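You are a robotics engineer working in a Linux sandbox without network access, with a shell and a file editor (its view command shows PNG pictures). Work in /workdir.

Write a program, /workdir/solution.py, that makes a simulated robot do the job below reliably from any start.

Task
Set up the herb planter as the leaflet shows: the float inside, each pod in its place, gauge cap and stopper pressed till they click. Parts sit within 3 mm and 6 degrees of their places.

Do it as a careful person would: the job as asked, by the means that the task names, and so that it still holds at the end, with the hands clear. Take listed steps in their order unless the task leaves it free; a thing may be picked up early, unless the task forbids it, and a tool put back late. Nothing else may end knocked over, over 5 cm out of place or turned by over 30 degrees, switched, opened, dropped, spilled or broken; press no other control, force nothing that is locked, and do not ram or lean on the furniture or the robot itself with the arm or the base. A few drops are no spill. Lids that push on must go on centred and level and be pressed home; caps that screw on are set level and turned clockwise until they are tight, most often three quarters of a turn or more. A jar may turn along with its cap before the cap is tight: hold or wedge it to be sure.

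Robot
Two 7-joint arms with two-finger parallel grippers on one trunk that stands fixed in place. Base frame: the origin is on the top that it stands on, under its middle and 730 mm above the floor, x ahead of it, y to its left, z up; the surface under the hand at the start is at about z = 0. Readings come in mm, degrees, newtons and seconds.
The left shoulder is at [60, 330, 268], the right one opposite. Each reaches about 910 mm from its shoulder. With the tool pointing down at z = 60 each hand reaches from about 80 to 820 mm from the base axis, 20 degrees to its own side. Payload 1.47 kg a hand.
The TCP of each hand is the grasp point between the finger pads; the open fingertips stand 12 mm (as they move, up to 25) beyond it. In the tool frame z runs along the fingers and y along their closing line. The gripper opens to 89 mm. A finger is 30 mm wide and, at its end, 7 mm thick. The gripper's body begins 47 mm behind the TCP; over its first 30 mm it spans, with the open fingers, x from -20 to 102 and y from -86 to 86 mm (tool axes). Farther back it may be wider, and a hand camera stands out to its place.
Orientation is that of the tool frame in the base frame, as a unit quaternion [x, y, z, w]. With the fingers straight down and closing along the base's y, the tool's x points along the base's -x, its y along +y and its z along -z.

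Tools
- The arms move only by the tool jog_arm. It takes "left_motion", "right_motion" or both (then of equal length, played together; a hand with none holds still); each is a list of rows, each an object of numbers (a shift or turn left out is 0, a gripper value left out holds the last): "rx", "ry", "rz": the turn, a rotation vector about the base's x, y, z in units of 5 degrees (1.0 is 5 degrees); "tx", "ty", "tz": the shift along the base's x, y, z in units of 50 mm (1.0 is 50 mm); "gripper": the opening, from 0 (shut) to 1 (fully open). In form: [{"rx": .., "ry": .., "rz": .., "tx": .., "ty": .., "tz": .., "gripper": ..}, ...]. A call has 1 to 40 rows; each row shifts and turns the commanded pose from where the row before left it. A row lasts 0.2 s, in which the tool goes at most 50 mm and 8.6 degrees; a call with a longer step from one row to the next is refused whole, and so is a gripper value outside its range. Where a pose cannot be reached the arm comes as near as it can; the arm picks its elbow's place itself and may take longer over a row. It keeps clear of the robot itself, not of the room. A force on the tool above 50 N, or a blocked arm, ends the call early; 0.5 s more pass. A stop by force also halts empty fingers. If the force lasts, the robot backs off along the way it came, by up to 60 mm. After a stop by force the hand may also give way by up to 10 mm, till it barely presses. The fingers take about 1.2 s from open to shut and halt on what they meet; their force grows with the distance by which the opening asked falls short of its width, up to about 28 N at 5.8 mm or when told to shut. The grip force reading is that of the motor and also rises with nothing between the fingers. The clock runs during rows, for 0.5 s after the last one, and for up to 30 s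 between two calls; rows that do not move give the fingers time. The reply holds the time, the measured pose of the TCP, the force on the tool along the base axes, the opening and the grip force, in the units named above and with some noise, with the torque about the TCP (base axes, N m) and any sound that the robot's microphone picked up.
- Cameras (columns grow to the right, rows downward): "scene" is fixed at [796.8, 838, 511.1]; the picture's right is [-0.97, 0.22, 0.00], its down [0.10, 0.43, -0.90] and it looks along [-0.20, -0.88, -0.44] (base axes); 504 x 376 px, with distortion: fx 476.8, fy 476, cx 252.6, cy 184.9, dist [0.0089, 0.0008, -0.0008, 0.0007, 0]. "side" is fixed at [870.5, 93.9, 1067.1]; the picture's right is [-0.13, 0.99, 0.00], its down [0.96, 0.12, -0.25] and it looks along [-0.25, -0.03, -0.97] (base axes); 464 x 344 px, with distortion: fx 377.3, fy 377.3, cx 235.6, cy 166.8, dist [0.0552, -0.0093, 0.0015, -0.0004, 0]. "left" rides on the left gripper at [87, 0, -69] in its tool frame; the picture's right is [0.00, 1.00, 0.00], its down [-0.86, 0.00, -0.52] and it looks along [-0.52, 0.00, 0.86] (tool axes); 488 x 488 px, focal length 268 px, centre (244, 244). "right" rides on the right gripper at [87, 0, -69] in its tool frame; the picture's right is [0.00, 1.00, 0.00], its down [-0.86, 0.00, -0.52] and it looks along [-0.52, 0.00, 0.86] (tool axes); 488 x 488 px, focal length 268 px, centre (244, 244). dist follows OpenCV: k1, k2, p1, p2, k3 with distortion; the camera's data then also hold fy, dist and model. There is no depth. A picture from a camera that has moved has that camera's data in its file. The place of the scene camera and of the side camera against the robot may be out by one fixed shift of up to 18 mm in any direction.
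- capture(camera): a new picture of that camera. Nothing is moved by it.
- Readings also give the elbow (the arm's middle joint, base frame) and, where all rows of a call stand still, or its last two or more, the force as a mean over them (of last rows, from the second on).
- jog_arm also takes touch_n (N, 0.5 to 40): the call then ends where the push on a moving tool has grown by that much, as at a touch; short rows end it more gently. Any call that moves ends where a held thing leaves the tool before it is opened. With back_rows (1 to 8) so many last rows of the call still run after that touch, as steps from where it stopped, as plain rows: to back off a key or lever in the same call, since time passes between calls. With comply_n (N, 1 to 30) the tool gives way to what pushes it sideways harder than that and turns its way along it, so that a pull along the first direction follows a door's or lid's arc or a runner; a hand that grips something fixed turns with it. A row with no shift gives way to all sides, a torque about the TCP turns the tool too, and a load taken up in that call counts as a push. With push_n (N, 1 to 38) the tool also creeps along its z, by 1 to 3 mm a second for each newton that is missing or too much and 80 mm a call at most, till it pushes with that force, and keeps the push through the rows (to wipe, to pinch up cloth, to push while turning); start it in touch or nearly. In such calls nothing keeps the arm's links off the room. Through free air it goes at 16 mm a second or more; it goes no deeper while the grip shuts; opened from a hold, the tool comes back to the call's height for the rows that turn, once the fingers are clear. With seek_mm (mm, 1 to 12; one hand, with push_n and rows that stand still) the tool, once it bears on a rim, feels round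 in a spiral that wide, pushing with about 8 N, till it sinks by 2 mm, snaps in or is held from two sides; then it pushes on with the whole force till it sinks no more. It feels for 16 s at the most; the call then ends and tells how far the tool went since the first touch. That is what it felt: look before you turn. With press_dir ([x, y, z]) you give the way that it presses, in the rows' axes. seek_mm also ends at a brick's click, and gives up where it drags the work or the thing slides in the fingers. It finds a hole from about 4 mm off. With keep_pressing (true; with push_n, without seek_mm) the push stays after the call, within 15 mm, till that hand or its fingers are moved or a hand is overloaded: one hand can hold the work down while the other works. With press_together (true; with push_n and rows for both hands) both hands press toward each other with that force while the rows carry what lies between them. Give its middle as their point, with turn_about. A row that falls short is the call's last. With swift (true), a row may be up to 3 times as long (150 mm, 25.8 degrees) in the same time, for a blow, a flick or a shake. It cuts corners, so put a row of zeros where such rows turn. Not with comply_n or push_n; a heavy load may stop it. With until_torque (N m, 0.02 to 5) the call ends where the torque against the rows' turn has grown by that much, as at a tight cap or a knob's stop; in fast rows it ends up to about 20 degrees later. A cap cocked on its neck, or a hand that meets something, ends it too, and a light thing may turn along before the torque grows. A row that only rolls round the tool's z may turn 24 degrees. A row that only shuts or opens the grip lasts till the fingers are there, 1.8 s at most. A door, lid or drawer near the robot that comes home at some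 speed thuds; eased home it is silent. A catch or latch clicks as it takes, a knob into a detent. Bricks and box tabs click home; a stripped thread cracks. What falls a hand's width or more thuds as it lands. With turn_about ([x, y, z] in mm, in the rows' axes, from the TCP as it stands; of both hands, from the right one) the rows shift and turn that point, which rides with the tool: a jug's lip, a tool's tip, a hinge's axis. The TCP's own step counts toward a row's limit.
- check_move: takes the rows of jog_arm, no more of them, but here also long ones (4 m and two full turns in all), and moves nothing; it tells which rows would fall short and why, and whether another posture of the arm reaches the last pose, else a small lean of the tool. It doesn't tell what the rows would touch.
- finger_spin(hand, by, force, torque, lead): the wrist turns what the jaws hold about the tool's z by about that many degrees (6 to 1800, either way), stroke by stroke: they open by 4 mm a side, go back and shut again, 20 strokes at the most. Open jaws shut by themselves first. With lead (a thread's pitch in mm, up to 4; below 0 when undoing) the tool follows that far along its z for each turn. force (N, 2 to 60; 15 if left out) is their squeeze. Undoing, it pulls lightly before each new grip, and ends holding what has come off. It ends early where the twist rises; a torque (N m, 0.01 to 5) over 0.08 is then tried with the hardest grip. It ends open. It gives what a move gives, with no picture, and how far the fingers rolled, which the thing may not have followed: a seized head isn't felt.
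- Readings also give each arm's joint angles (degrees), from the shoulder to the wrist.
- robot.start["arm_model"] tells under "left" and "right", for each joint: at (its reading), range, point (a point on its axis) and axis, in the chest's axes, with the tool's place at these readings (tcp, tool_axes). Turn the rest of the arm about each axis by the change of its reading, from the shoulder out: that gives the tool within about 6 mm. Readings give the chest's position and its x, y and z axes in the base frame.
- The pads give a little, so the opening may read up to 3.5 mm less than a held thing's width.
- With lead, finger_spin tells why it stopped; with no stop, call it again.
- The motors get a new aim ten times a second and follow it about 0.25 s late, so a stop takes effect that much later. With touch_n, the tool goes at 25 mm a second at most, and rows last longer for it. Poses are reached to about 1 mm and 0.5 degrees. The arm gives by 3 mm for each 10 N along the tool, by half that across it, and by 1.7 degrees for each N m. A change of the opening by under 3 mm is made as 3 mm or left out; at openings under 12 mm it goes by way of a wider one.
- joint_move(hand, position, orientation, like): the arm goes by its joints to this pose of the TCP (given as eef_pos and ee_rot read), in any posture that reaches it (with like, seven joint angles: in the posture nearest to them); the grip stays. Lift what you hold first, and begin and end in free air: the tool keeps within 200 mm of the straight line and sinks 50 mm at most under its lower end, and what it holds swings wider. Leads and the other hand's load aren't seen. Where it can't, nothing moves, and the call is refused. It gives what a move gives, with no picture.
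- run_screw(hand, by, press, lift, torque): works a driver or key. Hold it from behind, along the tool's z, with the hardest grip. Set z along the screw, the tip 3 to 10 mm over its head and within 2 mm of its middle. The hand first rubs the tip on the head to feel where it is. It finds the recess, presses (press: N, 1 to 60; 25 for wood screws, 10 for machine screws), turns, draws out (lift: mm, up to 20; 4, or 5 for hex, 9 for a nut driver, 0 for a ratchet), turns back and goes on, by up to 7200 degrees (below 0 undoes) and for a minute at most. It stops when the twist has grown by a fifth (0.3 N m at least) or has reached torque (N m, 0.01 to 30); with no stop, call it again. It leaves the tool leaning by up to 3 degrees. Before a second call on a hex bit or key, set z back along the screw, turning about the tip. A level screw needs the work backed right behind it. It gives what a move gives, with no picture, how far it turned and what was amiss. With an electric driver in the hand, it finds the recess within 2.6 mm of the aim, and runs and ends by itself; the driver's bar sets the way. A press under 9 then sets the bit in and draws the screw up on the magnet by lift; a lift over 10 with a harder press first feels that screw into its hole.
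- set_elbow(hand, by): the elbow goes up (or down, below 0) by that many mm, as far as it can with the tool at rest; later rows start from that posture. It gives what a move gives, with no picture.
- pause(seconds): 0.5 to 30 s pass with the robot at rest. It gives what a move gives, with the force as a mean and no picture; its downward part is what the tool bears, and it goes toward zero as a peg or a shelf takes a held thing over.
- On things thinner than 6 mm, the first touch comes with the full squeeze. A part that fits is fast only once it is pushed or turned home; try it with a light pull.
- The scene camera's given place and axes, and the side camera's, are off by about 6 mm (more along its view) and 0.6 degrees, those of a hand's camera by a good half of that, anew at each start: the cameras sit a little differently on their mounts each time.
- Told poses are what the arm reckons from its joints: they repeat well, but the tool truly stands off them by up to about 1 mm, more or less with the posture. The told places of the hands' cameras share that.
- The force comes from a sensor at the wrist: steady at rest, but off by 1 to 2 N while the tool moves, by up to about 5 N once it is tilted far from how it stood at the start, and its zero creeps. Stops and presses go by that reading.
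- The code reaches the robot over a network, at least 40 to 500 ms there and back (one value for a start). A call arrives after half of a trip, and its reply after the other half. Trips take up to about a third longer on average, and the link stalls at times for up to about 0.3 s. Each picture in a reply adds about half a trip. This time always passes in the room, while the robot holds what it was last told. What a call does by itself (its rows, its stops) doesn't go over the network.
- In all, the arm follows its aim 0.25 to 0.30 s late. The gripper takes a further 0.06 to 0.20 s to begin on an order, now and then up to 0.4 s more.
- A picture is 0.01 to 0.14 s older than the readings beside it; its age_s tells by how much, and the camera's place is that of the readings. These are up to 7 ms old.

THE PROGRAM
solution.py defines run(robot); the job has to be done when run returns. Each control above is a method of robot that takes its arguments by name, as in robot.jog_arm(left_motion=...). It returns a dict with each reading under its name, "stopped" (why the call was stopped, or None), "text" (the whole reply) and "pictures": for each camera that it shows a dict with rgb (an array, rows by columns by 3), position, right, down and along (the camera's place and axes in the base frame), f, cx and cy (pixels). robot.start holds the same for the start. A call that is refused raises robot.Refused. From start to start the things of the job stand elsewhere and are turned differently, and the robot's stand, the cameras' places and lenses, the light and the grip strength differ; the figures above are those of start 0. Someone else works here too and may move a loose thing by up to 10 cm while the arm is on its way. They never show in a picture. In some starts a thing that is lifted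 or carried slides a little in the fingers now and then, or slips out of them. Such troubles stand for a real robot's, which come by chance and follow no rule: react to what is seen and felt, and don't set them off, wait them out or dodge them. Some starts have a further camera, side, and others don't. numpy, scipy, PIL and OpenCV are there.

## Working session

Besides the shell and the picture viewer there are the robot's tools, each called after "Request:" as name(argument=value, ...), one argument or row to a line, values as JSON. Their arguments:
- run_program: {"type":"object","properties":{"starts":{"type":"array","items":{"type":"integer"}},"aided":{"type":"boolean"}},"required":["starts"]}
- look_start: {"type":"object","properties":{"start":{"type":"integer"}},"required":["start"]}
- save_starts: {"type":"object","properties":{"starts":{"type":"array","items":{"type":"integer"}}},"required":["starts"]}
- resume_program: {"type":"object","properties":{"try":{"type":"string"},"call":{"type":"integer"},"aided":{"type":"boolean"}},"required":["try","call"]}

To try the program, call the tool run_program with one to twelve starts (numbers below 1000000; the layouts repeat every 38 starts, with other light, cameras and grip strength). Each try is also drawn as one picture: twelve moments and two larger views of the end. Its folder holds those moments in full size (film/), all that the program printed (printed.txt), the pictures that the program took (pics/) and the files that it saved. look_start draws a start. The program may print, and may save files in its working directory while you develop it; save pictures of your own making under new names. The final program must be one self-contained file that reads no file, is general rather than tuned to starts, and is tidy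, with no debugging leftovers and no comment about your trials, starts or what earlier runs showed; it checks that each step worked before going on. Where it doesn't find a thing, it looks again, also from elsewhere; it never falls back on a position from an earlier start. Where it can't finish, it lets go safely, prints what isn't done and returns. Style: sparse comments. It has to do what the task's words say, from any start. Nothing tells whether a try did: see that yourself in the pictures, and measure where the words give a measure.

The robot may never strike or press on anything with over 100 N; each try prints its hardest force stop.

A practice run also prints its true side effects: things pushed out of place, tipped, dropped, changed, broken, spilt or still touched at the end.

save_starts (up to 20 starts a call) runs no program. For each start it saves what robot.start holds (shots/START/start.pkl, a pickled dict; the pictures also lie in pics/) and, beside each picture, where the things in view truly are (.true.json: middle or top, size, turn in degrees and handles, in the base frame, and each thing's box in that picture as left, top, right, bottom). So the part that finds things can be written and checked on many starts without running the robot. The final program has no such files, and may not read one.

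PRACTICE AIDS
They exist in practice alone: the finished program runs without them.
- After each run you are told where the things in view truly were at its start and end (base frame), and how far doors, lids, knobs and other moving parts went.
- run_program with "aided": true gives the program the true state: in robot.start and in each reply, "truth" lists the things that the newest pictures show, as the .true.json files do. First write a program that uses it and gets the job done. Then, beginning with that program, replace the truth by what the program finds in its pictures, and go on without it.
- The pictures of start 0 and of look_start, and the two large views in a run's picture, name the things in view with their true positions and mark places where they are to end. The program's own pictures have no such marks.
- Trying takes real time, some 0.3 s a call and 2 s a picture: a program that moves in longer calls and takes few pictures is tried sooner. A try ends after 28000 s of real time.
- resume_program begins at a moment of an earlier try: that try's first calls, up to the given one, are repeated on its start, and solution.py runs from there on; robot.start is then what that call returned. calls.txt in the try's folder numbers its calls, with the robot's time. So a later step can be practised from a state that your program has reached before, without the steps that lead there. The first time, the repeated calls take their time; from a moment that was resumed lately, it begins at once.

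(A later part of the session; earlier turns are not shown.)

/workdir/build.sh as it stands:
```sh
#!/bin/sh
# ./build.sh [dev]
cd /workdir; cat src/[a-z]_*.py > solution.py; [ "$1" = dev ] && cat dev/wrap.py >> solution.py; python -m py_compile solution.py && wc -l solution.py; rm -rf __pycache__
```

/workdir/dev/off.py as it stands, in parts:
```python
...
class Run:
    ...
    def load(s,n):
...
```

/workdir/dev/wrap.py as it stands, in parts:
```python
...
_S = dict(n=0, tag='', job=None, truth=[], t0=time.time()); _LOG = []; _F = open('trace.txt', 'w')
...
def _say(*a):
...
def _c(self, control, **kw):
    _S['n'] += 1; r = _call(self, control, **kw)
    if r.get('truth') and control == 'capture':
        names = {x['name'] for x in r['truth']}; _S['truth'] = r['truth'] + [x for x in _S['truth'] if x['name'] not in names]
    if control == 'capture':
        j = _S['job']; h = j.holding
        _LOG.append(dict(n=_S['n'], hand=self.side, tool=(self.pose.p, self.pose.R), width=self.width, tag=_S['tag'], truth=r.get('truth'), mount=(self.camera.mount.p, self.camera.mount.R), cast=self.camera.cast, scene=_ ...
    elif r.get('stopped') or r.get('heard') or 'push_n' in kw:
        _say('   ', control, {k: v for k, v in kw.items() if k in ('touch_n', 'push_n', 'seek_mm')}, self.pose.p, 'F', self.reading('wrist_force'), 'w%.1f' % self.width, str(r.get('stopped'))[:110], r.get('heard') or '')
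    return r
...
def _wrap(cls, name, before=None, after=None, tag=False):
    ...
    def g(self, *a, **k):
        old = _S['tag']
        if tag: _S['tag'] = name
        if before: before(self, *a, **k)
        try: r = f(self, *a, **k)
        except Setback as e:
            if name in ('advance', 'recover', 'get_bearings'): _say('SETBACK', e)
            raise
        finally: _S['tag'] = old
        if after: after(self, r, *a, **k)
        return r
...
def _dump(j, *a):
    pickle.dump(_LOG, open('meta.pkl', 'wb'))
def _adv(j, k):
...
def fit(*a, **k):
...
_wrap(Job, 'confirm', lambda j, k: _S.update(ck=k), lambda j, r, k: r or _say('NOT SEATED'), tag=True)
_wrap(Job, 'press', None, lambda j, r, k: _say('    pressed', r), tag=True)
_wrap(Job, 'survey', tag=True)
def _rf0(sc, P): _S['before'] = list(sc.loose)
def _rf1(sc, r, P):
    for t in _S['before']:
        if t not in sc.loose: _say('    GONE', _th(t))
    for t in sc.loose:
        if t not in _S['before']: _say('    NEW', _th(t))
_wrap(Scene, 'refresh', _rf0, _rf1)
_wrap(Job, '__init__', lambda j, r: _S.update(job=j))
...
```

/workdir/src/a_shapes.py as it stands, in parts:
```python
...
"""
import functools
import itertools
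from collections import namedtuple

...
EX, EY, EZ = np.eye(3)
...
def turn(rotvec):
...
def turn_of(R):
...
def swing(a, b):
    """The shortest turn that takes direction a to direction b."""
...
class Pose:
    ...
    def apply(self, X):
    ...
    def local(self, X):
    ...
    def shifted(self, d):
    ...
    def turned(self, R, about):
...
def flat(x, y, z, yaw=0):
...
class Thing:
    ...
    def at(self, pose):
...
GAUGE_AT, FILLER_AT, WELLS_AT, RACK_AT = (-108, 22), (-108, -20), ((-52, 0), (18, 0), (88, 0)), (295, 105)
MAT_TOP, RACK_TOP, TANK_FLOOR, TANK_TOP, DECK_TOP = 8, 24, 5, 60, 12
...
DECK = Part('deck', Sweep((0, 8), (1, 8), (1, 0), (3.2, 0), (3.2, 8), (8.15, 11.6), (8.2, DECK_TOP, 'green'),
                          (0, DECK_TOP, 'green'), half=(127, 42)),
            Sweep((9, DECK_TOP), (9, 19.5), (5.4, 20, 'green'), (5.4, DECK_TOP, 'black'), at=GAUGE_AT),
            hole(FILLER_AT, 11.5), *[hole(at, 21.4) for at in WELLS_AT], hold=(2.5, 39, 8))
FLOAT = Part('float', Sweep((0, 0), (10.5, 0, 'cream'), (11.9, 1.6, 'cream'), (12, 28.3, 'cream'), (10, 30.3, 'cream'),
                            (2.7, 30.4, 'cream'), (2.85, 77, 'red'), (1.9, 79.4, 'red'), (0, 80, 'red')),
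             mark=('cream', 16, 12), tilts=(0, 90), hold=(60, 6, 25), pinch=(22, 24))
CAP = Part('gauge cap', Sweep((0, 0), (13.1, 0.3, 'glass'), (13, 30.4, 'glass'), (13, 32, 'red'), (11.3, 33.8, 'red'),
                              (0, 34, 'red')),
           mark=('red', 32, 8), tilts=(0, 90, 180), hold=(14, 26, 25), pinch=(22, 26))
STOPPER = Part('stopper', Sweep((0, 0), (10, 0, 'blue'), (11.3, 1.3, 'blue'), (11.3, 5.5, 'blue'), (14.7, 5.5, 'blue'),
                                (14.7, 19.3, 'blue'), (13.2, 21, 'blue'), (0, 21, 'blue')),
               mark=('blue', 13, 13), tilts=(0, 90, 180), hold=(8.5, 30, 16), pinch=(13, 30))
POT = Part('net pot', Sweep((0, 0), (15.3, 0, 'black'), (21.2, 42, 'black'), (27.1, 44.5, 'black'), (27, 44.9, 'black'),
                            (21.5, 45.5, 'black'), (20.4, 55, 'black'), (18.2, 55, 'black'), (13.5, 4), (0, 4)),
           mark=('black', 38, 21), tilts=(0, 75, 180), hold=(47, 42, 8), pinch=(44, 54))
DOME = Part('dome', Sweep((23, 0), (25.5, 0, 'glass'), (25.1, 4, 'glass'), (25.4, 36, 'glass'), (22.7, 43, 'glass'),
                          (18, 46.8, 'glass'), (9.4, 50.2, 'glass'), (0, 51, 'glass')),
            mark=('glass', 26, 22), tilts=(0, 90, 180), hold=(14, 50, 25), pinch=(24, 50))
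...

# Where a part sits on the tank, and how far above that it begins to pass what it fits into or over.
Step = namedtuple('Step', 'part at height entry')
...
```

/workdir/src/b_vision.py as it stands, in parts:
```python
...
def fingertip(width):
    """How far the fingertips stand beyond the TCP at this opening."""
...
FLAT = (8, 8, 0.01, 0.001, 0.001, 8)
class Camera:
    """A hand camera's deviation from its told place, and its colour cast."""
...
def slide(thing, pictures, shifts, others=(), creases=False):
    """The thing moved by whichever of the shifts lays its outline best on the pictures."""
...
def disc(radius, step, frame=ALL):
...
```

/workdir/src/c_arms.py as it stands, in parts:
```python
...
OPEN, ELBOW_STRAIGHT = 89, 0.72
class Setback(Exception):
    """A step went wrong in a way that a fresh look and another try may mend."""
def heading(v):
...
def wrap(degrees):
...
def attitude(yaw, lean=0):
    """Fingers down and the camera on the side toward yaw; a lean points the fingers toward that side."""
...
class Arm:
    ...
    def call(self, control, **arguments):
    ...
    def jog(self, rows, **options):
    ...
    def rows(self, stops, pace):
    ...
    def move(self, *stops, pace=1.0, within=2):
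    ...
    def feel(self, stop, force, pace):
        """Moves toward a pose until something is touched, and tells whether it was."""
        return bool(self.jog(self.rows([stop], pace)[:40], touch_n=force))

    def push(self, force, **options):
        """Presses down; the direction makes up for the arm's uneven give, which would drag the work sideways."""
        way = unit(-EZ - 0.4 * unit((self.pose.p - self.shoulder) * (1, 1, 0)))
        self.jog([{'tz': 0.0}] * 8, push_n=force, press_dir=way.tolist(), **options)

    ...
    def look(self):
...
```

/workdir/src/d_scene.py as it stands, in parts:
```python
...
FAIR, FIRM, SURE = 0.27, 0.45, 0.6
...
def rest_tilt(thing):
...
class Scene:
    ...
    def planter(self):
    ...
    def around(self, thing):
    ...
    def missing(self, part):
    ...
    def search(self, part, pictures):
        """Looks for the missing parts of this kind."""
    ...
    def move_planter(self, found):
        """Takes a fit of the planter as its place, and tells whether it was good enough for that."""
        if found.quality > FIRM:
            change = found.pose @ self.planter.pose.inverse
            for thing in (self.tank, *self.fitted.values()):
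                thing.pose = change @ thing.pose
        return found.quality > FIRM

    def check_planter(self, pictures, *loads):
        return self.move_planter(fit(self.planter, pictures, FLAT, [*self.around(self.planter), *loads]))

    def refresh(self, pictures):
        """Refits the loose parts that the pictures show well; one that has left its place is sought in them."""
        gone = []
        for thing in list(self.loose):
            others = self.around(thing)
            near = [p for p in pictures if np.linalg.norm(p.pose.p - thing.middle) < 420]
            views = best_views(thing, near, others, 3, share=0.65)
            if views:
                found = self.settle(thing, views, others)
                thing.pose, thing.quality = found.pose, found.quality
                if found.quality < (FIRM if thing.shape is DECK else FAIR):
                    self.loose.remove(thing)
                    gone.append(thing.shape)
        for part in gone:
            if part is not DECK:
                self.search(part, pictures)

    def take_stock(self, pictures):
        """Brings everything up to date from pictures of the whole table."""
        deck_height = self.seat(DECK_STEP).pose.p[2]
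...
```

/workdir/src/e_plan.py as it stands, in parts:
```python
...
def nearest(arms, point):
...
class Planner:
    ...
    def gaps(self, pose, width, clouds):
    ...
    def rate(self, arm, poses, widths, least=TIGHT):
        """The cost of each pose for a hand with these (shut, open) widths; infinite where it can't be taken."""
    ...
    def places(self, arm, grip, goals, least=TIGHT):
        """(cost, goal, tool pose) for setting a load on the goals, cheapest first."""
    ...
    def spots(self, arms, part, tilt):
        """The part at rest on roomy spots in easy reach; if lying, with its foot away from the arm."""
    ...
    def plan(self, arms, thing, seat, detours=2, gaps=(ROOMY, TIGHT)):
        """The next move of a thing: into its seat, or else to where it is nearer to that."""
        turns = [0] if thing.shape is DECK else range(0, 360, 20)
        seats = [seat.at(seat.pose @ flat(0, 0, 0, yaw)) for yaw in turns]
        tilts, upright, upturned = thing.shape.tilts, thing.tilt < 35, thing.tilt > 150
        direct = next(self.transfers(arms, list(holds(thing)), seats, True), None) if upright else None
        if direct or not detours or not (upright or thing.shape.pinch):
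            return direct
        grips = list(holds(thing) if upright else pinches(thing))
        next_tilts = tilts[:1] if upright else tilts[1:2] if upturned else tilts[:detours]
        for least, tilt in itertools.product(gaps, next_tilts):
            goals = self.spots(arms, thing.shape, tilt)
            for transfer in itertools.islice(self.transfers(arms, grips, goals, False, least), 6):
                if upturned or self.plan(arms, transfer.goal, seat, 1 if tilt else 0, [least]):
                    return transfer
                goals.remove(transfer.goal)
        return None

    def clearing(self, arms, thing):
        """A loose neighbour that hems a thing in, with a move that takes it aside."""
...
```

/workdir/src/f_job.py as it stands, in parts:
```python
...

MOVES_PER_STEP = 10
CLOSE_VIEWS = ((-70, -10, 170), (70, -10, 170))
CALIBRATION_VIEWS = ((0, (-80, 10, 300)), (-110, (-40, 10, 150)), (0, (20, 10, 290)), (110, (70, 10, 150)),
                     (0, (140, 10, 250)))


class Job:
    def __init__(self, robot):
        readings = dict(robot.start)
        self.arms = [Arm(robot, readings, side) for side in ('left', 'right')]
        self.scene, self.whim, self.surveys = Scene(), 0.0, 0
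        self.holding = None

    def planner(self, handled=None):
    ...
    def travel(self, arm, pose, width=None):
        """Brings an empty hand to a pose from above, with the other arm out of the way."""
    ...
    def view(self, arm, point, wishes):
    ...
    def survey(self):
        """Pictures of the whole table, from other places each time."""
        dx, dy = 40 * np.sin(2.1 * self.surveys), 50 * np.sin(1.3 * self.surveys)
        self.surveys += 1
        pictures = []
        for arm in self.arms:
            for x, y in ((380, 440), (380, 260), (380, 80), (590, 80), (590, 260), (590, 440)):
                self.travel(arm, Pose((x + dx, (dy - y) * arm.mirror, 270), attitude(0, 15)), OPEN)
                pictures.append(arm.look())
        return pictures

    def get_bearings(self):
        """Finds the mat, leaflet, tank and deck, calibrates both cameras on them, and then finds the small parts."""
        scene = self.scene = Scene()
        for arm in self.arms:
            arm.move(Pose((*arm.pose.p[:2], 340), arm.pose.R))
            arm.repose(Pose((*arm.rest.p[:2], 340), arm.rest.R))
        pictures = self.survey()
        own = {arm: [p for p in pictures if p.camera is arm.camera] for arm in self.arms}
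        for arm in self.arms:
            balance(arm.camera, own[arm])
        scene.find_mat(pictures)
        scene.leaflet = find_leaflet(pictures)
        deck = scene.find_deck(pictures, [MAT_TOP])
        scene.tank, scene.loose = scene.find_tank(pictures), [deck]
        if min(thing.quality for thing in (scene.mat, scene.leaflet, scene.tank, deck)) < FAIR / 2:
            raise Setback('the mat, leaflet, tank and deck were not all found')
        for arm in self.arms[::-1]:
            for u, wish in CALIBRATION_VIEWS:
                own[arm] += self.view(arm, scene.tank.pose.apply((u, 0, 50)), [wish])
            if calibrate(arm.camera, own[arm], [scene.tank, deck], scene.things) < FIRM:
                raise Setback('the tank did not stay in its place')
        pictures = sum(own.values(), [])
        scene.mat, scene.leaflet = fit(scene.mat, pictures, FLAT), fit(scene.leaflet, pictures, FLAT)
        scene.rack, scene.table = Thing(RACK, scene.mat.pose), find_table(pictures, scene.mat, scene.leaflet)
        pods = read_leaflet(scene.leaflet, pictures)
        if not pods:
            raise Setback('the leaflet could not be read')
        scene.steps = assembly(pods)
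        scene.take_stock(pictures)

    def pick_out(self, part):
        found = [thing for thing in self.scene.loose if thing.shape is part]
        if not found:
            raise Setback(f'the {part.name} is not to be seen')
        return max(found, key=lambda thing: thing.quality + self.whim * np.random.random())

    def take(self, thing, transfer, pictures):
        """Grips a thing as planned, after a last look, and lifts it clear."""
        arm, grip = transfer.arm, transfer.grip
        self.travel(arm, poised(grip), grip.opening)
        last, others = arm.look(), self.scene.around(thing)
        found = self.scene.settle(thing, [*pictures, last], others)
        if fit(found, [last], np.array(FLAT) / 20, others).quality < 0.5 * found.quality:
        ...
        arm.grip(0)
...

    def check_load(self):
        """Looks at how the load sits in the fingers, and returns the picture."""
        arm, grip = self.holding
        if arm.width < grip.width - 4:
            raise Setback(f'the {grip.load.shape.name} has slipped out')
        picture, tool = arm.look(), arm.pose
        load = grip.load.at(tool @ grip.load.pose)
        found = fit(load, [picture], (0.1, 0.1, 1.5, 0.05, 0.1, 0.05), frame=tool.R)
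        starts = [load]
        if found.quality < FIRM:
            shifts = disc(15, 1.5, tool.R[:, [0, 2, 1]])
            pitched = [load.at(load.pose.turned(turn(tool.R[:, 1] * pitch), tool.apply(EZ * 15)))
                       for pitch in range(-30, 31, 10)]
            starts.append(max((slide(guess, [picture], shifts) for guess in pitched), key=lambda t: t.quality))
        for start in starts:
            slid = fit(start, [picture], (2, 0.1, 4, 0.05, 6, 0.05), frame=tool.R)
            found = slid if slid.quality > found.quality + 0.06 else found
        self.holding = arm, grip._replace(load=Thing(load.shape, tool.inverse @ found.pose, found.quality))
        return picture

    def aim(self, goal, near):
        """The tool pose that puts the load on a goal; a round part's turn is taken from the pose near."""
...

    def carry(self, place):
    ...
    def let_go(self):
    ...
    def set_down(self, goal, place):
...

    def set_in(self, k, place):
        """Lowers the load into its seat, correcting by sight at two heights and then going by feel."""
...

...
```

View /workdir/tmp/a.png

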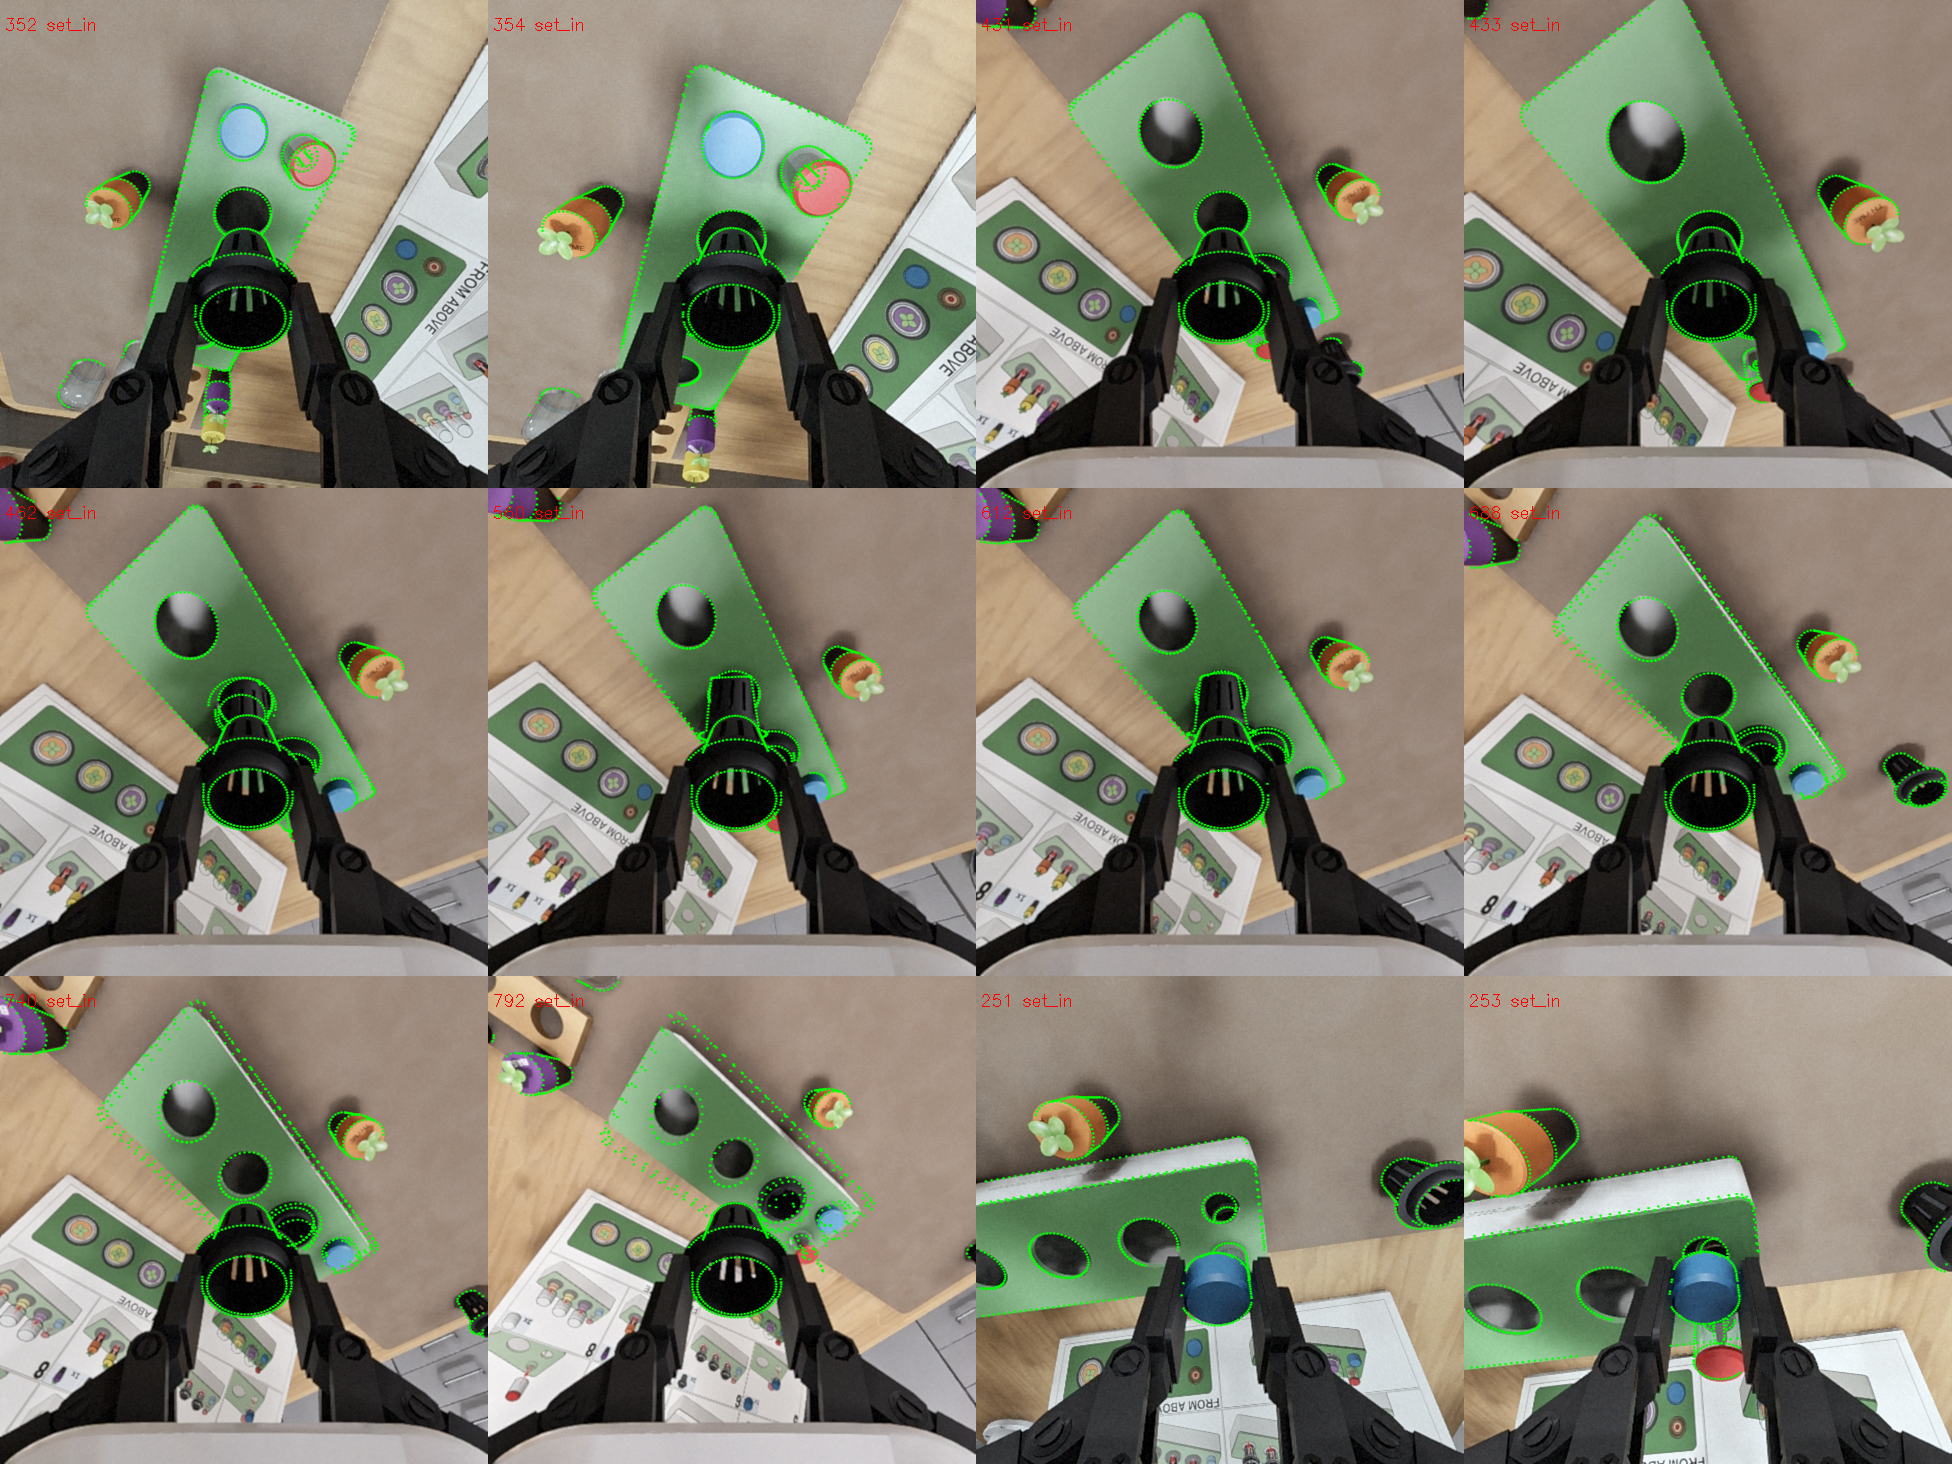

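```bash
cd /workdir; python - <<'E'
import pickle,numpy as np
M=pickle.load(open('/workdir/runs/014_start18/meta.pkl','rb'))
for m in M[::12]:
    for s in m['scene']:
        if s[0]=='tank': print(m['n'],np.linalg.det(s[2])-1,s[1][2])
E
ls runs; for r in 008 009 010 011; do echo == $r; cut -c1-220 runs/${r}_start18/printed.txt | head -60; done
```

```text
32 6.661338147750939e-16 8.001096144622757
60 2.6645352591003757e-15 8.001433076249995
112 1.9688695118702526e-12 7.997139184445397
171 5.907496714030458e-12 7.99209664608438
239 1.5950152310040266e-10 7.994552614917955
285 1.435513707903624e-09 7.996384078373253
326 3.8758881215628094e-08 7.997540644698767
392 3.1394742401325004e-06 7.994077642108255
419 9.418452288301182e-06 7.993457080458775
475 0.0007631821181357523 7.962582250814001
502 0.0022912941397565945 7.910539482941216
542 0.0022912941397565945 7.910539482941216
581 0.02081166224301456 7.276456377731804
623 0.0637433766421438 5.8200845704552515
650 0.20367878736320155 1.2054471078633515
705 0.20367878736320155 1.2054471078633515
740 0.44884262314814594 -6.458523719713607
774 0.44884262314814594 -6.458523719713607
003_start5
004_start0
005_start0
006_start18
007_start11
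007_start16
007_start5
007_start8
008_start18
009_start18
010_start18
011_start18
012_start121
012_start136
012_start145
012_start150
012_start165
012_start178
013_start18
013_start5
014_start18
== 008
grip float   t58 [681.1  97.2  89.9] F [-0.4  0.2  0. ] w6.0 g27  
touch float  t66 [ 472.7 -133.1   94.6] F [-0.6  0.   1. ] w6.0 g27 stopped in row 9 (left hand): the force on the tool changed  
   off [-0.5 -0.2  1.7]
in deck      t81 [ 644.6 -305.3   32.8] F [-0.1 -0.1  0. ] w60.0 g0  
grip deck    t83 [ 644.5 -304.9   33. ] F [-0.4  0.1  0.9] w37.5 g28  
lifted       t86 [ 644.7 -304.7  108.3] F [-0.1 -0.3 -0.9] w37.5 g28  
[ 0. -0.  0.]
touch deck   t93 [494.9 -40.7  89.3] F [ 0.1  0.2 -1.1] w37.5 g28 stopped in row 10 (right hand): the force on the tool change 
   off [ 0.4 -0.8  2.3]
grip stopper t121 [689.9 217.6  41. ] F [-0.4  0.2  0.4] w30.0 g28  
touch stopper t130 [ 515.5 -133.6  100.2] F [-0.3  0.5  0.4] w29.7 g28 stopped in row 5 (left hand): the force on the tool changed  
   off [ 0.5 -0.2  1.2]
meet stopper t138 [ 515.  -132.9  111.8] F [ 0.  -0.4  0.6] w0.0 g22 stopped in row 5 (left hand): the force on the tool changed  
   off [0.  0.1 1.1]
press stopper t140 [ 515.2 -133.2  111.9] F [ 0.1 -0.5  1.5] w0.0 g22 stopped in row 8 (left hand): the force on the tool changed  
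press stopper t143 [ 515.6 -133.1  111.9] F [-0.1  0.   0.6] w0.0 g22 stopped in row 9 (left hand): the force on the tool changed  
press stopper t145 [ 515.5 -133.   111.9] F [-0.4  0.2  0.9] w0.0 g22 stopped in row 8 (left hand): the force on the tool changed  
press stopper t147 [ 515.5 -132.9  111.9] F [0.  0.3 0.6] w0.0 g22 stopped in row 9 (left hand): the force on the tool changed  
press stopper t149 [ 515.7 -133.2  111.9] F [-0.5 -0.1  1.2] w0.0 g22 stopped in row 8 (left hand): the force on the tool changed  
again stopper t153 [ 515.6 -133.5  111.9] F [-0.3  0.2  0.8] w0.0 g22 stopped in row 8 (left hand): the force on the tool changed  
   off [ 0.6 -0.5  1.2]
== 009
meet stopper t158 [ 516.3 -133.   111.7] F [-0.8  0.   0.9] w0.0 g22 stopped in row 5 (left hand): the force on the tool changed  
   off [ 0.6 -0.3  1. ]
push10 stopper t161 [ 516.7 -133.5  111.5] F [-2.6  2.4  8.6] w0.0 g22  
push16 stopper t163 [ 516.8 -133.6  111.4] F [-5.5  5.7 15.6] w0.0 g22  
push22 stopper t165 [ 517.3 -134.1  111.3] F [-8.2  8.1 21. ] w0.0 g22  
push30 stopper t167 [ 517.7 -134.3  110.3] F [-9.8 10.2 29.1] w0.0 g22  ['heard: snap']
push38 stopper t170 [ 518.5 -135.2  110.2] F [-12.5  12.6  38. ] w0.0 g22  
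Traceback (most recent call last):
  File "solution.py", line 687, in run
    press(L,seat.apply((*FILLER_AT,TOP+15)),0,'stopper')
    ~~~~~^^^^^^^^^^^^^^^^^^^^^^^^^^^^^^^^^^^^^^^^^^^^^^^
  File "solution.py", line 683, in press
    a.move(a.pose.shifted(EZ*15),pace=.3); a.feel(g.shifted(-EZ*5),3); say(a,'again '+tag); print('   off',a.pose.p-g.p); a.move(a.pose.shifted(EZ*40),pace=.3); cap(a,'pressed '+tag)
    ~~~~~~^^^^^^^^^^^^^^^^^^^^^^^^^^^^^^^
  File "solution.py", line 617, in move
    raise Setback(f'the {self.side} arm fell short')
<run_path>.Setback: the left arm fell short
== 010
meet stopper t158 [ 515.5 -132.4  111.9] F [-0.6  0.3  0.7] w0.0 g22 stopped in row 5 (left hand): the force on the tool changed  
   off [-0.2  0.3  1.2]
push10 stopper t161 [ 515.4 -132.2  111.6] F [-0.9  0.4 11.5] w0.0 g22  
push16 stopper t163 [ 515.3 -131.9  111.5] F [-0.6  0.1 17.1] w0.0 g22  
push22 stopper t165 [ 514.9 -131.8  110.8] F [-0.8  1.4 24.4] w0.0 g22  
push30 stopper t167 [ 514.8 -131.5  110.4] F [ 2.4 -1.5 30.8] w0.0 g22  ['heard: snap']
['stopped', 'text', 't', 'chest position', 'chest axes', 'taken', 'truth', 'pictures', 'arm_model', 'heard'] snap
again stopper t173 [ 515.  -132.2  110.5] F [-0.2 -0.8  1. ] w0.0 g21 stopped in row 6 (left hand): the force on the tool changed  
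   off [-0.7  0.5 -0.2]
cap [652.8   2.7  21.3] [-76.3  64.6  -0.6] 0.38886153030441245
foot toward -40.27732316024679
grip cap     t192 [652.8   2.2  34.4] F [-0.4  0.5  0.4] w25.5 g28  
(array([[ 0.7,  1.4, -0. ,  0.3, -0. ,  1.4, -0.1]]), array([False]))
Traceback (most recent call last):
  File "solution.py", line 704, in run
    print(L.postures([g])); lower(L,g,'lay',z=170,above=12); leave(L,26,'lay'); park(L)
                            ~~~~~^^^^^^^^^^^^^^^^^^^^^^^^^^
  File "solution.py", line 666, in lower
    over(a,g,z); cap(a,'over '+tag); a.move(g.shifted(EZ*above)); cap(a,'above '+tag); a.feel(g.shifted(-EZ*6),force); say(a,'touch '+tag); print('   off',a.pose.p-g.p)
    ~~~~^^^^^^^
  File "solution.py", line 657, in over
    def over(a,g,z=190,width=None): a.move(up(a.pose,z),up(g,z),width=width)
                                    ~~~~~~^^^^^^^^^^^^^^^^^^^^^^^^^^^^^^^^^^
  File "solution.py", line 620, in move
    raise Setback(f'the {self.side} arm fell short')
<run_path>.Setback: the left arm fell short
== 011
cap [652.7   2.3  21.9] [-78.5  61.9   0.9] 0.3824478853449931
foot toward -38.27097034640502
grip cap     t199 [652.7   1.6  34.6] F [-0.1  0.2  0. ] w25.5 g28  
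(array([[ 0.1,  0.7, -0. ,  1.6, -0. ,  0.8, -0.1]]), array([ True]))
touch lay    t207 [ 660.4 -260.4   34.9] F [-0.5  0.   0.1] w25.2 g28 stopped in row 6 (right hand): the force on the tool changed 
   off [ 0.4 -0.4 -0.1]
cap [ 659.9 -261.    23.9] [ 659.4 -259.6   22.2] [-98.3 -18.5   0.7] 0.36426012232974714
q (array([[-0.2,  0.7,  0.3,  2.3,  0. , -0.8, -0.3]]), array([ True]))
grip cap     t229 [ 647.9 -263.4   37.3] F [-0.1  0.2  0.5] w25.2 g27  
q (array([[ 0.5,  0.8, -0.2,  1.6, -0.5,  1.1, -0.9]]), array([ True])) True
touch stand  t241 [ 620.5 -247.2   37.1] F [-0.5 -0.1  0.8] w25.2 g28 stopped in row 6 (right hand): the force on the tool changed 
   off [ 0.3 -0.5 -0.2]
grip cap     t255 [ 620.1 -259.4   46.4] F [-0.3  0.   0.2] w25.5 g28  
touch cap    t263 [ 474.3 -132.5  111.9] F [-0.4  0.   0.8] w25.5 g28 stopped in row 8 (right hand): the force on the tool changed 
   off [ 0.4 -0.4  1.5]
meet cap     t271 [ 473.7 -132.6  131. ] F [-0.3 -0.1  0.8] w0.0 g23 stopped in row 5 (right hand): the force on the tool changed 
   off [0.  0.1 1.3]
push10 cap   t273 [ 473.3 -132.7  130.7] F [-1.3 -0.2 11.4] w0.0 g22  
push16 cap   t275 [ 473.  -132.9  129.6] F [-1.8 -0.3 16.7] w0.0 g22  ['heard: snap']
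['stopped', 'text', 't', 'chest position', 'chest axes', 'taken', 'truth', 'pictures', 'arm_model', 'heard'] snap
again cap    t280 [ 474.1 -133.2  129.9] F [-0.2  0.1  0.8] w0.0 g23 stopped in row 6 (right hand): the force on the tool changed 
   off [ 0.4 -0.5  0.2]
grip pot     t303 [ 528.2 -394.3   78.3] F [-0.3 -0.2  0.1] w42.9 g28  
touch pot    t314 [495.9 -74.4 100.2] F [-0.1 -0.3  0. ] w42.9 g28 stopped in row 14 (right hand): the force on the tool change 
   off [ 0.9  0.2 -0.1]
grip pot     t328 [ 487.7 -287.6   78.5] F [-0.3  0.   0.2] w42.3 g27  
touch pot    t338 [495.5  -5.1 100.4] F [0.1 0.2 0.4] w42.0 g27 stopped in row 14 (right hand): the force on the tool change 
   off [ 0.2 -0.1 -0.1]
grip pot     t351 [617.1  67.2  77.6] F [-0.4  0.   0. ] w42.9 g28  
touch pot    t360 [495.9  65.5  99.9] F [0.1 0.1 0.5] w42.3 g26 stopped in row 13 (right hand): the force on the tool change 
   off [0.3 0.  0.3]
grip pod     t390 [441.2 192.1  86.3] F [-0.4  0.   1.1] w32.1 g28  
touch pod    t401 [496.4 -75.3 111.9] F [-0.4  0.4  1.1] w32.1 g28 stopped in row 16 (left hand): the force on the tool changed 
   off [ 0.5 -0.4  0.6]
grip pod     t413 [429.5 268.9  86.3] F [-0.6 -0.1  1.2] w31.5 g28  
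touch pod    t424 [496.3  -5.8 112.2] F [-1.   0.1  1.7] w31.5 g28 stopped in row 16 (left hand): the force on the tool changed 
   off [ 0.6 -0.6  0.9]
grip pod     t436 [580.5 -50.6  86.7] F [-0.9 -0.1  0.9] w32.4 g28  
touch pod    t446 [494.7  65.4 112.9] F [-0.5  0.1  2.1] w32.1 g28 stopped in row 16 (left hand): the force on the tool changed 
   off [-0.2  0.1  1.2]
grip dome    t470 [551.7 198.5  45.3] F [-1.1 -0.2  1.3] w48.9 g25  
touch dome   t480 [495.6 -74.3 111.8] F [-1.3  0.4  1.3] w50.7 g28 stopped in row 12 (left hand): the force on the tool changed 
   off [ 0.5  0.2 -0.5]
grip dome    t493 [624.7 265.7  44.9] F [-0.5 -0.3  1.5] w48.9 g26  
touch dome   t503 [496.1  -4.8 111.8] F [-0.9  0.3  1.9] w48.9 g26 stopped in row 11 (left hand): the force on the tool changed 
   off [-0.3 -0.5 -0.1]
```

```bash
cd /workdir; cp -r src tmp/src_v1; python - <<'E'
import re
def sub(f,a,b):
    s=open(f).read(); assert s.count(a)==1,(f,a,s.count(a)); open(f,'w').write(s.replace(a,b))
f='src/a_shapes.py'
s=open(f).read()
s=s[:s.index('# Where a part sits on the tank')]+'''# Where a part sits on the tank; how far above that it begins to pass what it fits into or over; and
# how far above that it is caught, so that it can be let go.
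Step = namedtuple('Step', 'part at height entry caught')
DECK_STEP = 1


def assembly(pods):
    return [Step(FLOAT, GAUGE_AT, TANK_FLOOR, 10, 6), Step(DECK, (0, 0), 52, 26, 4.5),
            Step(CAP, GAUGE_AT, 64, 21, 4.5), Step(STOPPER, FILLER_AT, 58, 6, 3),
            *[Step(POT, at, 22, 42, 12) for at in WELLS_AT],
            *[Step(part, at, 26, 51, 12) for part, at in zip(pods, WELLS_AT)],
            *[Step(DOME, at, 67, 37, 5) for at in WELLS_AT]]
'''
open(f,'w').write(s)

f='src/d_scene.py'
sub(f,'''            change = found.pose @ self.planter.pose.inverse
            for thing in (self.tank, *self.fitted.values()):
                thing.pose = change @ thing.pose
        return found.quality > FIRM

    def check_planter(self, pictures, *loads):
        return self.move_planter(fit(self.planter, pictures, FLAT, [*self.around(self.planter), *loads]))
''','''            self.tank.pose = flat(*found.pose.p[:2], MAT_TOP, heading(found.pose.R[:, 0]))
            for k, thing in self.fitted.items():
                thing.pose = self.seat(k).pose
        return found.quality > FIRM

    def check_planter(self, pictures, *loads):
        others = [*self.around(self.planter), *loads]
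        return any(self.move_planter(fit(self.planter, pictures, FLAT, others, reaches=reaches))
                   for reaches in ((5, 3, 2), (16, 12, 7, 4, 2)))

    def sits(self, thing, k):
        """Whether a part is in the seat of step k; a round part's turn doesn't count."""
        seat, pose = self.seat(k), thing.pose
        if thing.shape is not DECK:
            pose = Pose(pose.p, swing(EZ, pose.axis) @ seat.pose.R)
        off = thing.at(pose).cloud - seat.cloud
        return np.linalg.norm(off.mean(0)) < 3.5 and abs(off[:, 2]).max() < 3.2 and abs(off).max() < 6

    def on_planter(self, thing):
        return (abs(self.tank.pose.local(thing.cloud)[:, :2]) < self.tank.shape.high[:2]).all(1).any()
''')
sub(f,'''        """Refits the loose parts that the pictures show well; one that has left its place is sought in them."""''',
'''        """Refits the loose parts that the pictures show well, seeks those that have left, and tells if all are found."""''')
sub(f,'''        gone = []
''','''        count, gone = len(self.loose), []
''')
sub(f,'''                self.search(part, pictures)

    def take_stock''','''                self.search(part, pictures)
        return len(self.loose) >= count

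    def take_stock''')

f='src/e_plan.py'
sub(f,"1 if tilt else 0, [least])","1 if tilt else 0, [least + 2])")

f='src/f_job.py'
s=open(f).read()
head=s[:s.index('    def pick_out(')]
head=head.replace("MOVES_PER_STEP = 10\n","PATIENCE = 14\n")
head=head.replace('''                     (0, (140, 10, 250)))
''','''                     (0, (140, 10, 250)))
SEARCH = [(0, 0)] + [(reach, bearing) for reach in (1.2, 2.4) for bearing in (0, 180, 60, 240, 120, 300)]
''')
head=head.replace('''        self.holding = None
''','''        self.holding, self.clicked = None, set()
        self.oriented = self.upset = self.finished = False

    @property
    def undone(self):
        return [k for k in range(len(self.scene.steps)) if k not in self.scene.fitted]
''')
head=head.replace('''        for arm in self.arms:
            arm.move(Pose((*arm.pose.p[:2], 340), arm.pose.R))''','''        for arm in self.arms:
            arm.camera = Camera()
            arm.move(Pose((*arm.pose.p[:2], 340), arm.pose.R), within=50)''')
head=head.replace('''        scene.take_stock(pictures)
''','''        scene.take_stock(pictures)
        self.oriented, self.upset = True, any(scene.missing(step.part) for step in scene.steps)
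''')
take=s[s.index('    def take('):s.index('    def check_load(')]
aim=s[s.index('    def aim('):s.index('    def set_in(')]
new=head+'''    def pick_out(self, part):
        """A loose part of this kind; one that has come to lie on the planter goes first."""
        found = [thing for thing in self.scene.loose if thing.shape is part]
        if not found:
            raise Setback(f'the {part.name} is not to be seen')
        return max(found, key=lambda t: 2 * self.scene.on_planter(t) + t.quality + self.whim * np.random.random())

'''+take+'''    def check_load(self):
        """Looks at how the load sits in the fingers, and returns the picture."""
        arm, grip = self.holding
        if arm.width < grip.width - 4:
            raise Setback(f'the {grip.load.shape.name} has slipped')
        picture, tool = arm.look(), arm.pose
        load = grip.load.at(tool @ grip.load.pose)
        firm, starts = fit(load, [picture], (0.1, 0.1, 1.5, 0.05, 0.1, 0.05), frame=tool.R), [load]
        if firm.quality < FIRM:
            shifts = disc(15, 1.5, tool.R[:, [0, 2, 1]])
            pitched = [load.at(load.pose.turned(turn(tool.R[:, 1] * pitch), tool.apply(EZ * 15)))
                       for pitch in range(-30, 31, 10)]
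            starts += sorted((slide(guess, [picture], shifts) for guess in pitched), key=lambda t: -t.quality)[:2]
        slid = [fit(start, [picture], (2, 0.1, 4, 0.05, 6, 0.05), frame=tool.R) for start in starts]
        found = max(firm, *slid, key=lambda t: t.quality - (t is not firm) * (
            0.05 + 0.006 * np.linalg.norm(t.cloud - load.cloud, axis=1).max()))
        self.holding = arm, grip._replace(load=Thing(load.shape, tool.inverse @ found.pose, found.quality))
        return picture

'''+aim+'''    def line_up(self, k, place):
        """Brings the load to just over its seat, correcting by sight at two heights."""
        scene, step, arm = self.scene, self.scene.steps[k], self.holding[0]
        pictures, loads = [], []
        for height in (step.entry + 12, step.entry + 5):
            pictures.append(self.check_load())
            grip = self.holding[1]
            loads.append(grip.load.at(arm.pose @ grip.load.pose))
            if not scene.check_planter(pictures, *loads):
                raise Setback('the planter is not where it was')
            place = self.aim(scene.seat(k), place)
            if self.planner().gaps(place, grip.width, [t.cloud for t in scene.things]).min() < 1:
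                raise Setback(f'the fingers have no room to set the {step.part.name} in')
            arm.move(Pose((*place.p[:2], arm.pose.p[2]), place.R), place.shifted(EZ * height), pace=0.4)
        return place

    def feel_in(self, step, place):
        """Lowers the load till it bears; while that is on a rim, it tries again a little to one side."""
        arm = self.holding[0]
        for reach, bearing in SEARCH:
            goal = place.shifted(turn(EZ * (heading(place.R[:, 0]) + bearing)) @ EX * reach)
            if reach:
                arm.move(arm.pose.shifted(EZ * 2), Pose((*goal.p[:2], arm.pose.p[2] + 2), goal.R), pace=0.1)
            arm.feel(goal.shifted(-EZ * 3), 4, pace=0.04)
            if arm.pose.p[2] < place.p[2] + step.caught or arm.clicked:
                return True
        return False

    def set_in(self, k, place):
        step, arm = self.scene.steps[k], self.holding[0]
        self.carry(place)
        arm.clicked = False
        for _ in range(2):
            place = self.line_up(k, place)
            if self.feel_in(step, place):
                self.clicked |= {k} if arm.clicked else set()
                return self.let_go()
            arm.move(place.shifted(EZ * (step.entry + 30)), pace=0.3)
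        raise Setback(f'the {step.part.name} does not go in')

    def confirm(self, k):
        """Looks whether a part sits in its seat, and notes it as fitted or loose."""
        scene = self.scene
        arm = nearest(self.arms, scene.seat(k).middle)
        if k == DECK_STEP:
            pictures = [p for u in (-70, 70) for p in self.view(arm, scene.seat(k).pose.apply((u, 0, 0)), CLOSE_VIEWS)]
        else:
            pictures = self.view(arm, scene.seat(k).middle, CLOSE_VIEWS)
            if not scene.check_planter(pictures, scene.seat(k)):
                raise Setback('the planter is not where it was')
        seat = scene.seat(k)
        square = fit(seat, pictures, FLAT, scene.things)
        found = max(square, fit(square, pictures, (3, 3, 3, 4, 4, 1), scene.things, reaches=(8, 6, 4, 2)),
                    key=lambda t: t.quality + 0.04 * (t is square))
        if found.quality < FAIR:
            raise Setback(f'the {seat.shape.name} is not in its seat')
        if not scene.sits(found, k):
            scene.loose.append(found)
            return False
        scene.fitted[k] = seat
        if k == DECK_STEP:
            scene.move_planter(square)
        return True

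    def press(self, k):
        """Presses a part with the shut fingertips, ever harder, till it clicks."""
        thing = self.scene.fitted[k]
        top, planner = thing.pose.apply(EZ * thing.shape.high[2]), self.planner(thing)
        poses = [Pose(top + EZ * fingertip(0), attitude(yaw)) for yaw in range(0, 360, 15)]
        costs = {arm: planner.rate(arm, poses, [(0, 0)] * len(poses)) for arm in self.arms}
        arm = min(costs, key=lambda arm: costs[arm].min())
        if costs[arm].min() == np.inf:
            raise Setback(f'the {thing.shape.name} can not be reached')
        pose = poses[costs[arm].argmin()]
        self.travel(arm, pose.shifted(EZ * 30), 0)
        if not self.scene.check_planter([arm.look()]):
            raise Setback('the planter is not where it was')
        pose = Pose(thing.pose.apply(EZ * (thing.shape.high[2] + fingertip(0))), pose.R)
        arm.move(pose.shifted(EZ * 10), pace=0.4)
        arm.clicked = False
        if not arm.feel(pose.shifted(-EZ * 4), 3, pace=0.04):
            raise Setback(f'the {thing.shape.name} was not felt')
        for force in (14, 22, 30, 38, 38):
            if not arm.clicked:
                arm.push(force)
        if not arm.clicked:
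            arm.feel(arm.pose.shifted(-EZ * 6), 7, pace=0.01)
        self.clicked |= {k} if arm.clicked else set()
        arm.move(pose.shifted(EZ * 25), pace=0.3, within=25)

    def advance(self, k):
        """Makes one move toward getting a part into its seat."""
        scene, part = self.scene, self.scene.steps[k].part
        thing = self.pick_out(part)
        pictures = self.view(nearest(self.arms, thing.middle), thing.middle, CLOSE_VIEWS)
        if scene.on_planter(thing):
            scene.check_planter(pictures)
        if not scene.refresh(pictures):
            raise Setback('a part has left its place')
        if thing not in scene.loose:
            return
        if scene.sits(thing, k):
            scene.loose.remove(thing)
        else:
            transfer = self.planner(thing).plan(self.arms, thing, scene.seat(k))
            if not transfer:
                thing, transfer = self.planner().clearing(self.arms, thing)
            if not transfer:
                raise Setback(f'there is no way to take the {part.name}')
            self.clicked.discard(k)
            self.take(thing, transfer, pictures)
            if not transfer.final:
                return self.set_down(transfer.goal, transfer.place)
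            self.set_in(k, transfer.place)
        self.confirm(k)

    def inspect(self):
        """Looks once more at the parts on top of the finished planter."""
        for k, step in enumerate(self.scene.steps):
            if step.part in (CAP, STOPPER, DOME):
                del self.scene.fitted[k]
                if not self.confirm(k):
                    return
        self.finished = True

    def empty_hand(self):
        """Puts down whatever is held: on a free spot if there is a way, else where it is."""
        arm, grip = self.holding
        arm.call('pause', seconds=1.2)
        if arm.width > 3:
            planner = self.planner()
            goals = planner.spots(self.arms, grip.load.shape, rest_tilt(grip.load.at(grip.pose @ grip.load.pose)))
            for _, goal, place in planner.places(arm, grip, goals)[:6]:
                if arm.width > grip.width - 4 and planner.carry(arm, arm.joints, arm.pose, place, grip):
                    return self.set_down(goal, place)
            arm.feel(arm.pose.shifted(-EZ * 170), 5, pace=0.1)
        self.let_go()

    def recover(self):
        if self.holding:
            self.empty_hand()
        self.scene.take_stock(self.survey())
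        self.upset = False

    def unpressed(self):
        return [k for k in self.scene.fitted if self.scene.steps[k].part in (CAP, STOPPER) and k not in self.clicked]

    def act(self):
        """Does the next thing that is due."""
        due = [k for k in self.unpressed() if self.presses[k] < 3]
        if not self.oriented:
            self.get_bearings()
        elif self.upset:
            self.recover()
        elif due:
            self.presses[due[0]] += 1
            self.press(due[0])
        elif self.undone:
            self.advance(self.undone[0])
        else:
            self.inspect()

    def work(self):
        """Goes on as long as parts keep getting fitted; after setbacks it varies its views and grips."""
        most, stalls = 0, 0
        while not self.finished and stalls < PATIENCE:
            stalls += not (self.upset and self.oriented) or 0.5
            try:
                self.act()
            except Setback as setback:
                print('Trying again:', setback)
                self.upset, self.whim = True, min(1.0, self.whim + 0.25)
            if len(self.scene.fitted) > most:
                most, stalls, self.whim = len(self.scene.fitted), 0, 0.0

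    def withdraw(self):
        for _ in range(3):
            with contextlib.suppress(Setback):
                if self.holding:
                    self.empty_hand()
                for arm in sorted(self.arms, key=lambda arm: arm.pose.p[2]):
                    self.travel(arm, arm.rest, OPEN)
                return


def run(robot):
    job = Job(robot)
    try:
        job.work()
    finally:
        job.withdraw()
    steps = job.scene.steps
    faults = [f'{steps[k].part.name} not in place' for k in job.undone]
    faults += [f'{steps[k].part.name} not heard to click' for k in job.unpressed()]
    print('Not done: ' + ', '.join(faults) if faults else 'The planter is set up.')
'''
new=new.replace("self.holding, self.clicked = None, set()","self.holding, self.clicked, self.presses = None, set(), Counter()")
new=new.replace("            stalls += not (self.upset and self.oriented) or 0.5\n","            stalls += 1\n").replace("PATIENCE = 14","PATIENCE = 20")
open(f,'w').write(new)
sub('src/a_shapes.py','import functools','import contextlib\nimport functools')
sub('src/a_shapes.py','import namedtuple','import Counter, namedtuple')
sub('src/c_arms.py','''        return bool(self.jog(self.rows([stop], pace)[:40], touch_n=force))''','''        stopped = self.jog(self.rows([stop], pace)[:40], touch_n=force)
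        if stopped and 'left the tool' in stopped:
            raise Setback('the load has slipped out')
        return bool(stopped)''')
sub('src/c_arms.py','def push(self, force, **options)','def push(self, force)')
sub('src/c_arms.py','press_dir=way.tolist(), **options)','press_dir=way.tolist())')

f='dev/wrap.py'
sub(f,"if name in ('advance', 'recover', 'get_bearings'): _say('SETBACK', e)","if name == 'act': _say('SETBACK', e)")
sub(f,"_say('    pressed', r)","_say('    pressed', j.clicked)")
sub(f,"_wrap(Job, 'survey', tag=True)","""_wrap(Job, 'survey', tag=True)
_wrap(Job, 'act')
_wrap(Job, 'inspect', lambda j: _say('== inspect'))
def _fi0(j, step, place): _S['place'] = place
_wrap(Job, 'feel_in', _fi0, lambda j, r, s, p: (_S.update(place=None), r or _say('NOT IN')))
_MV = []
def _mv0(a, *s, **k): _S['p0'] = a.pose.p
_wrap(Arm, 'move', _mv0, lambda a, r, *s, **k: _MV.append((_S['n'], a.side, _S['p0'], s[-1].p, a.pose.p, turn_of(a.pose.R @ s[-1].R.T))))""")
sub(f,"pickle.dump(_LOG, open('meta.pkl', 'wb'))","pickle.dump(_LOG, open('meta.pkl', 'wb')); pickle.dump(_MV, open('moves.pkl', 'wb'))")
sub(f,"self.pose.p, 'F',","self.pose.p - (_S['place'].p if _S.get('place') else 0), 'F',")
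sub(f,"str(r.get('stopped'))[:110]","str(r.get('stopped')).replace('the force on the tool changed by as much as was asked', 'touch').split('; the comm')[0][:110]")
E
./build.sh dev
```

```text
1734 solution.py
```

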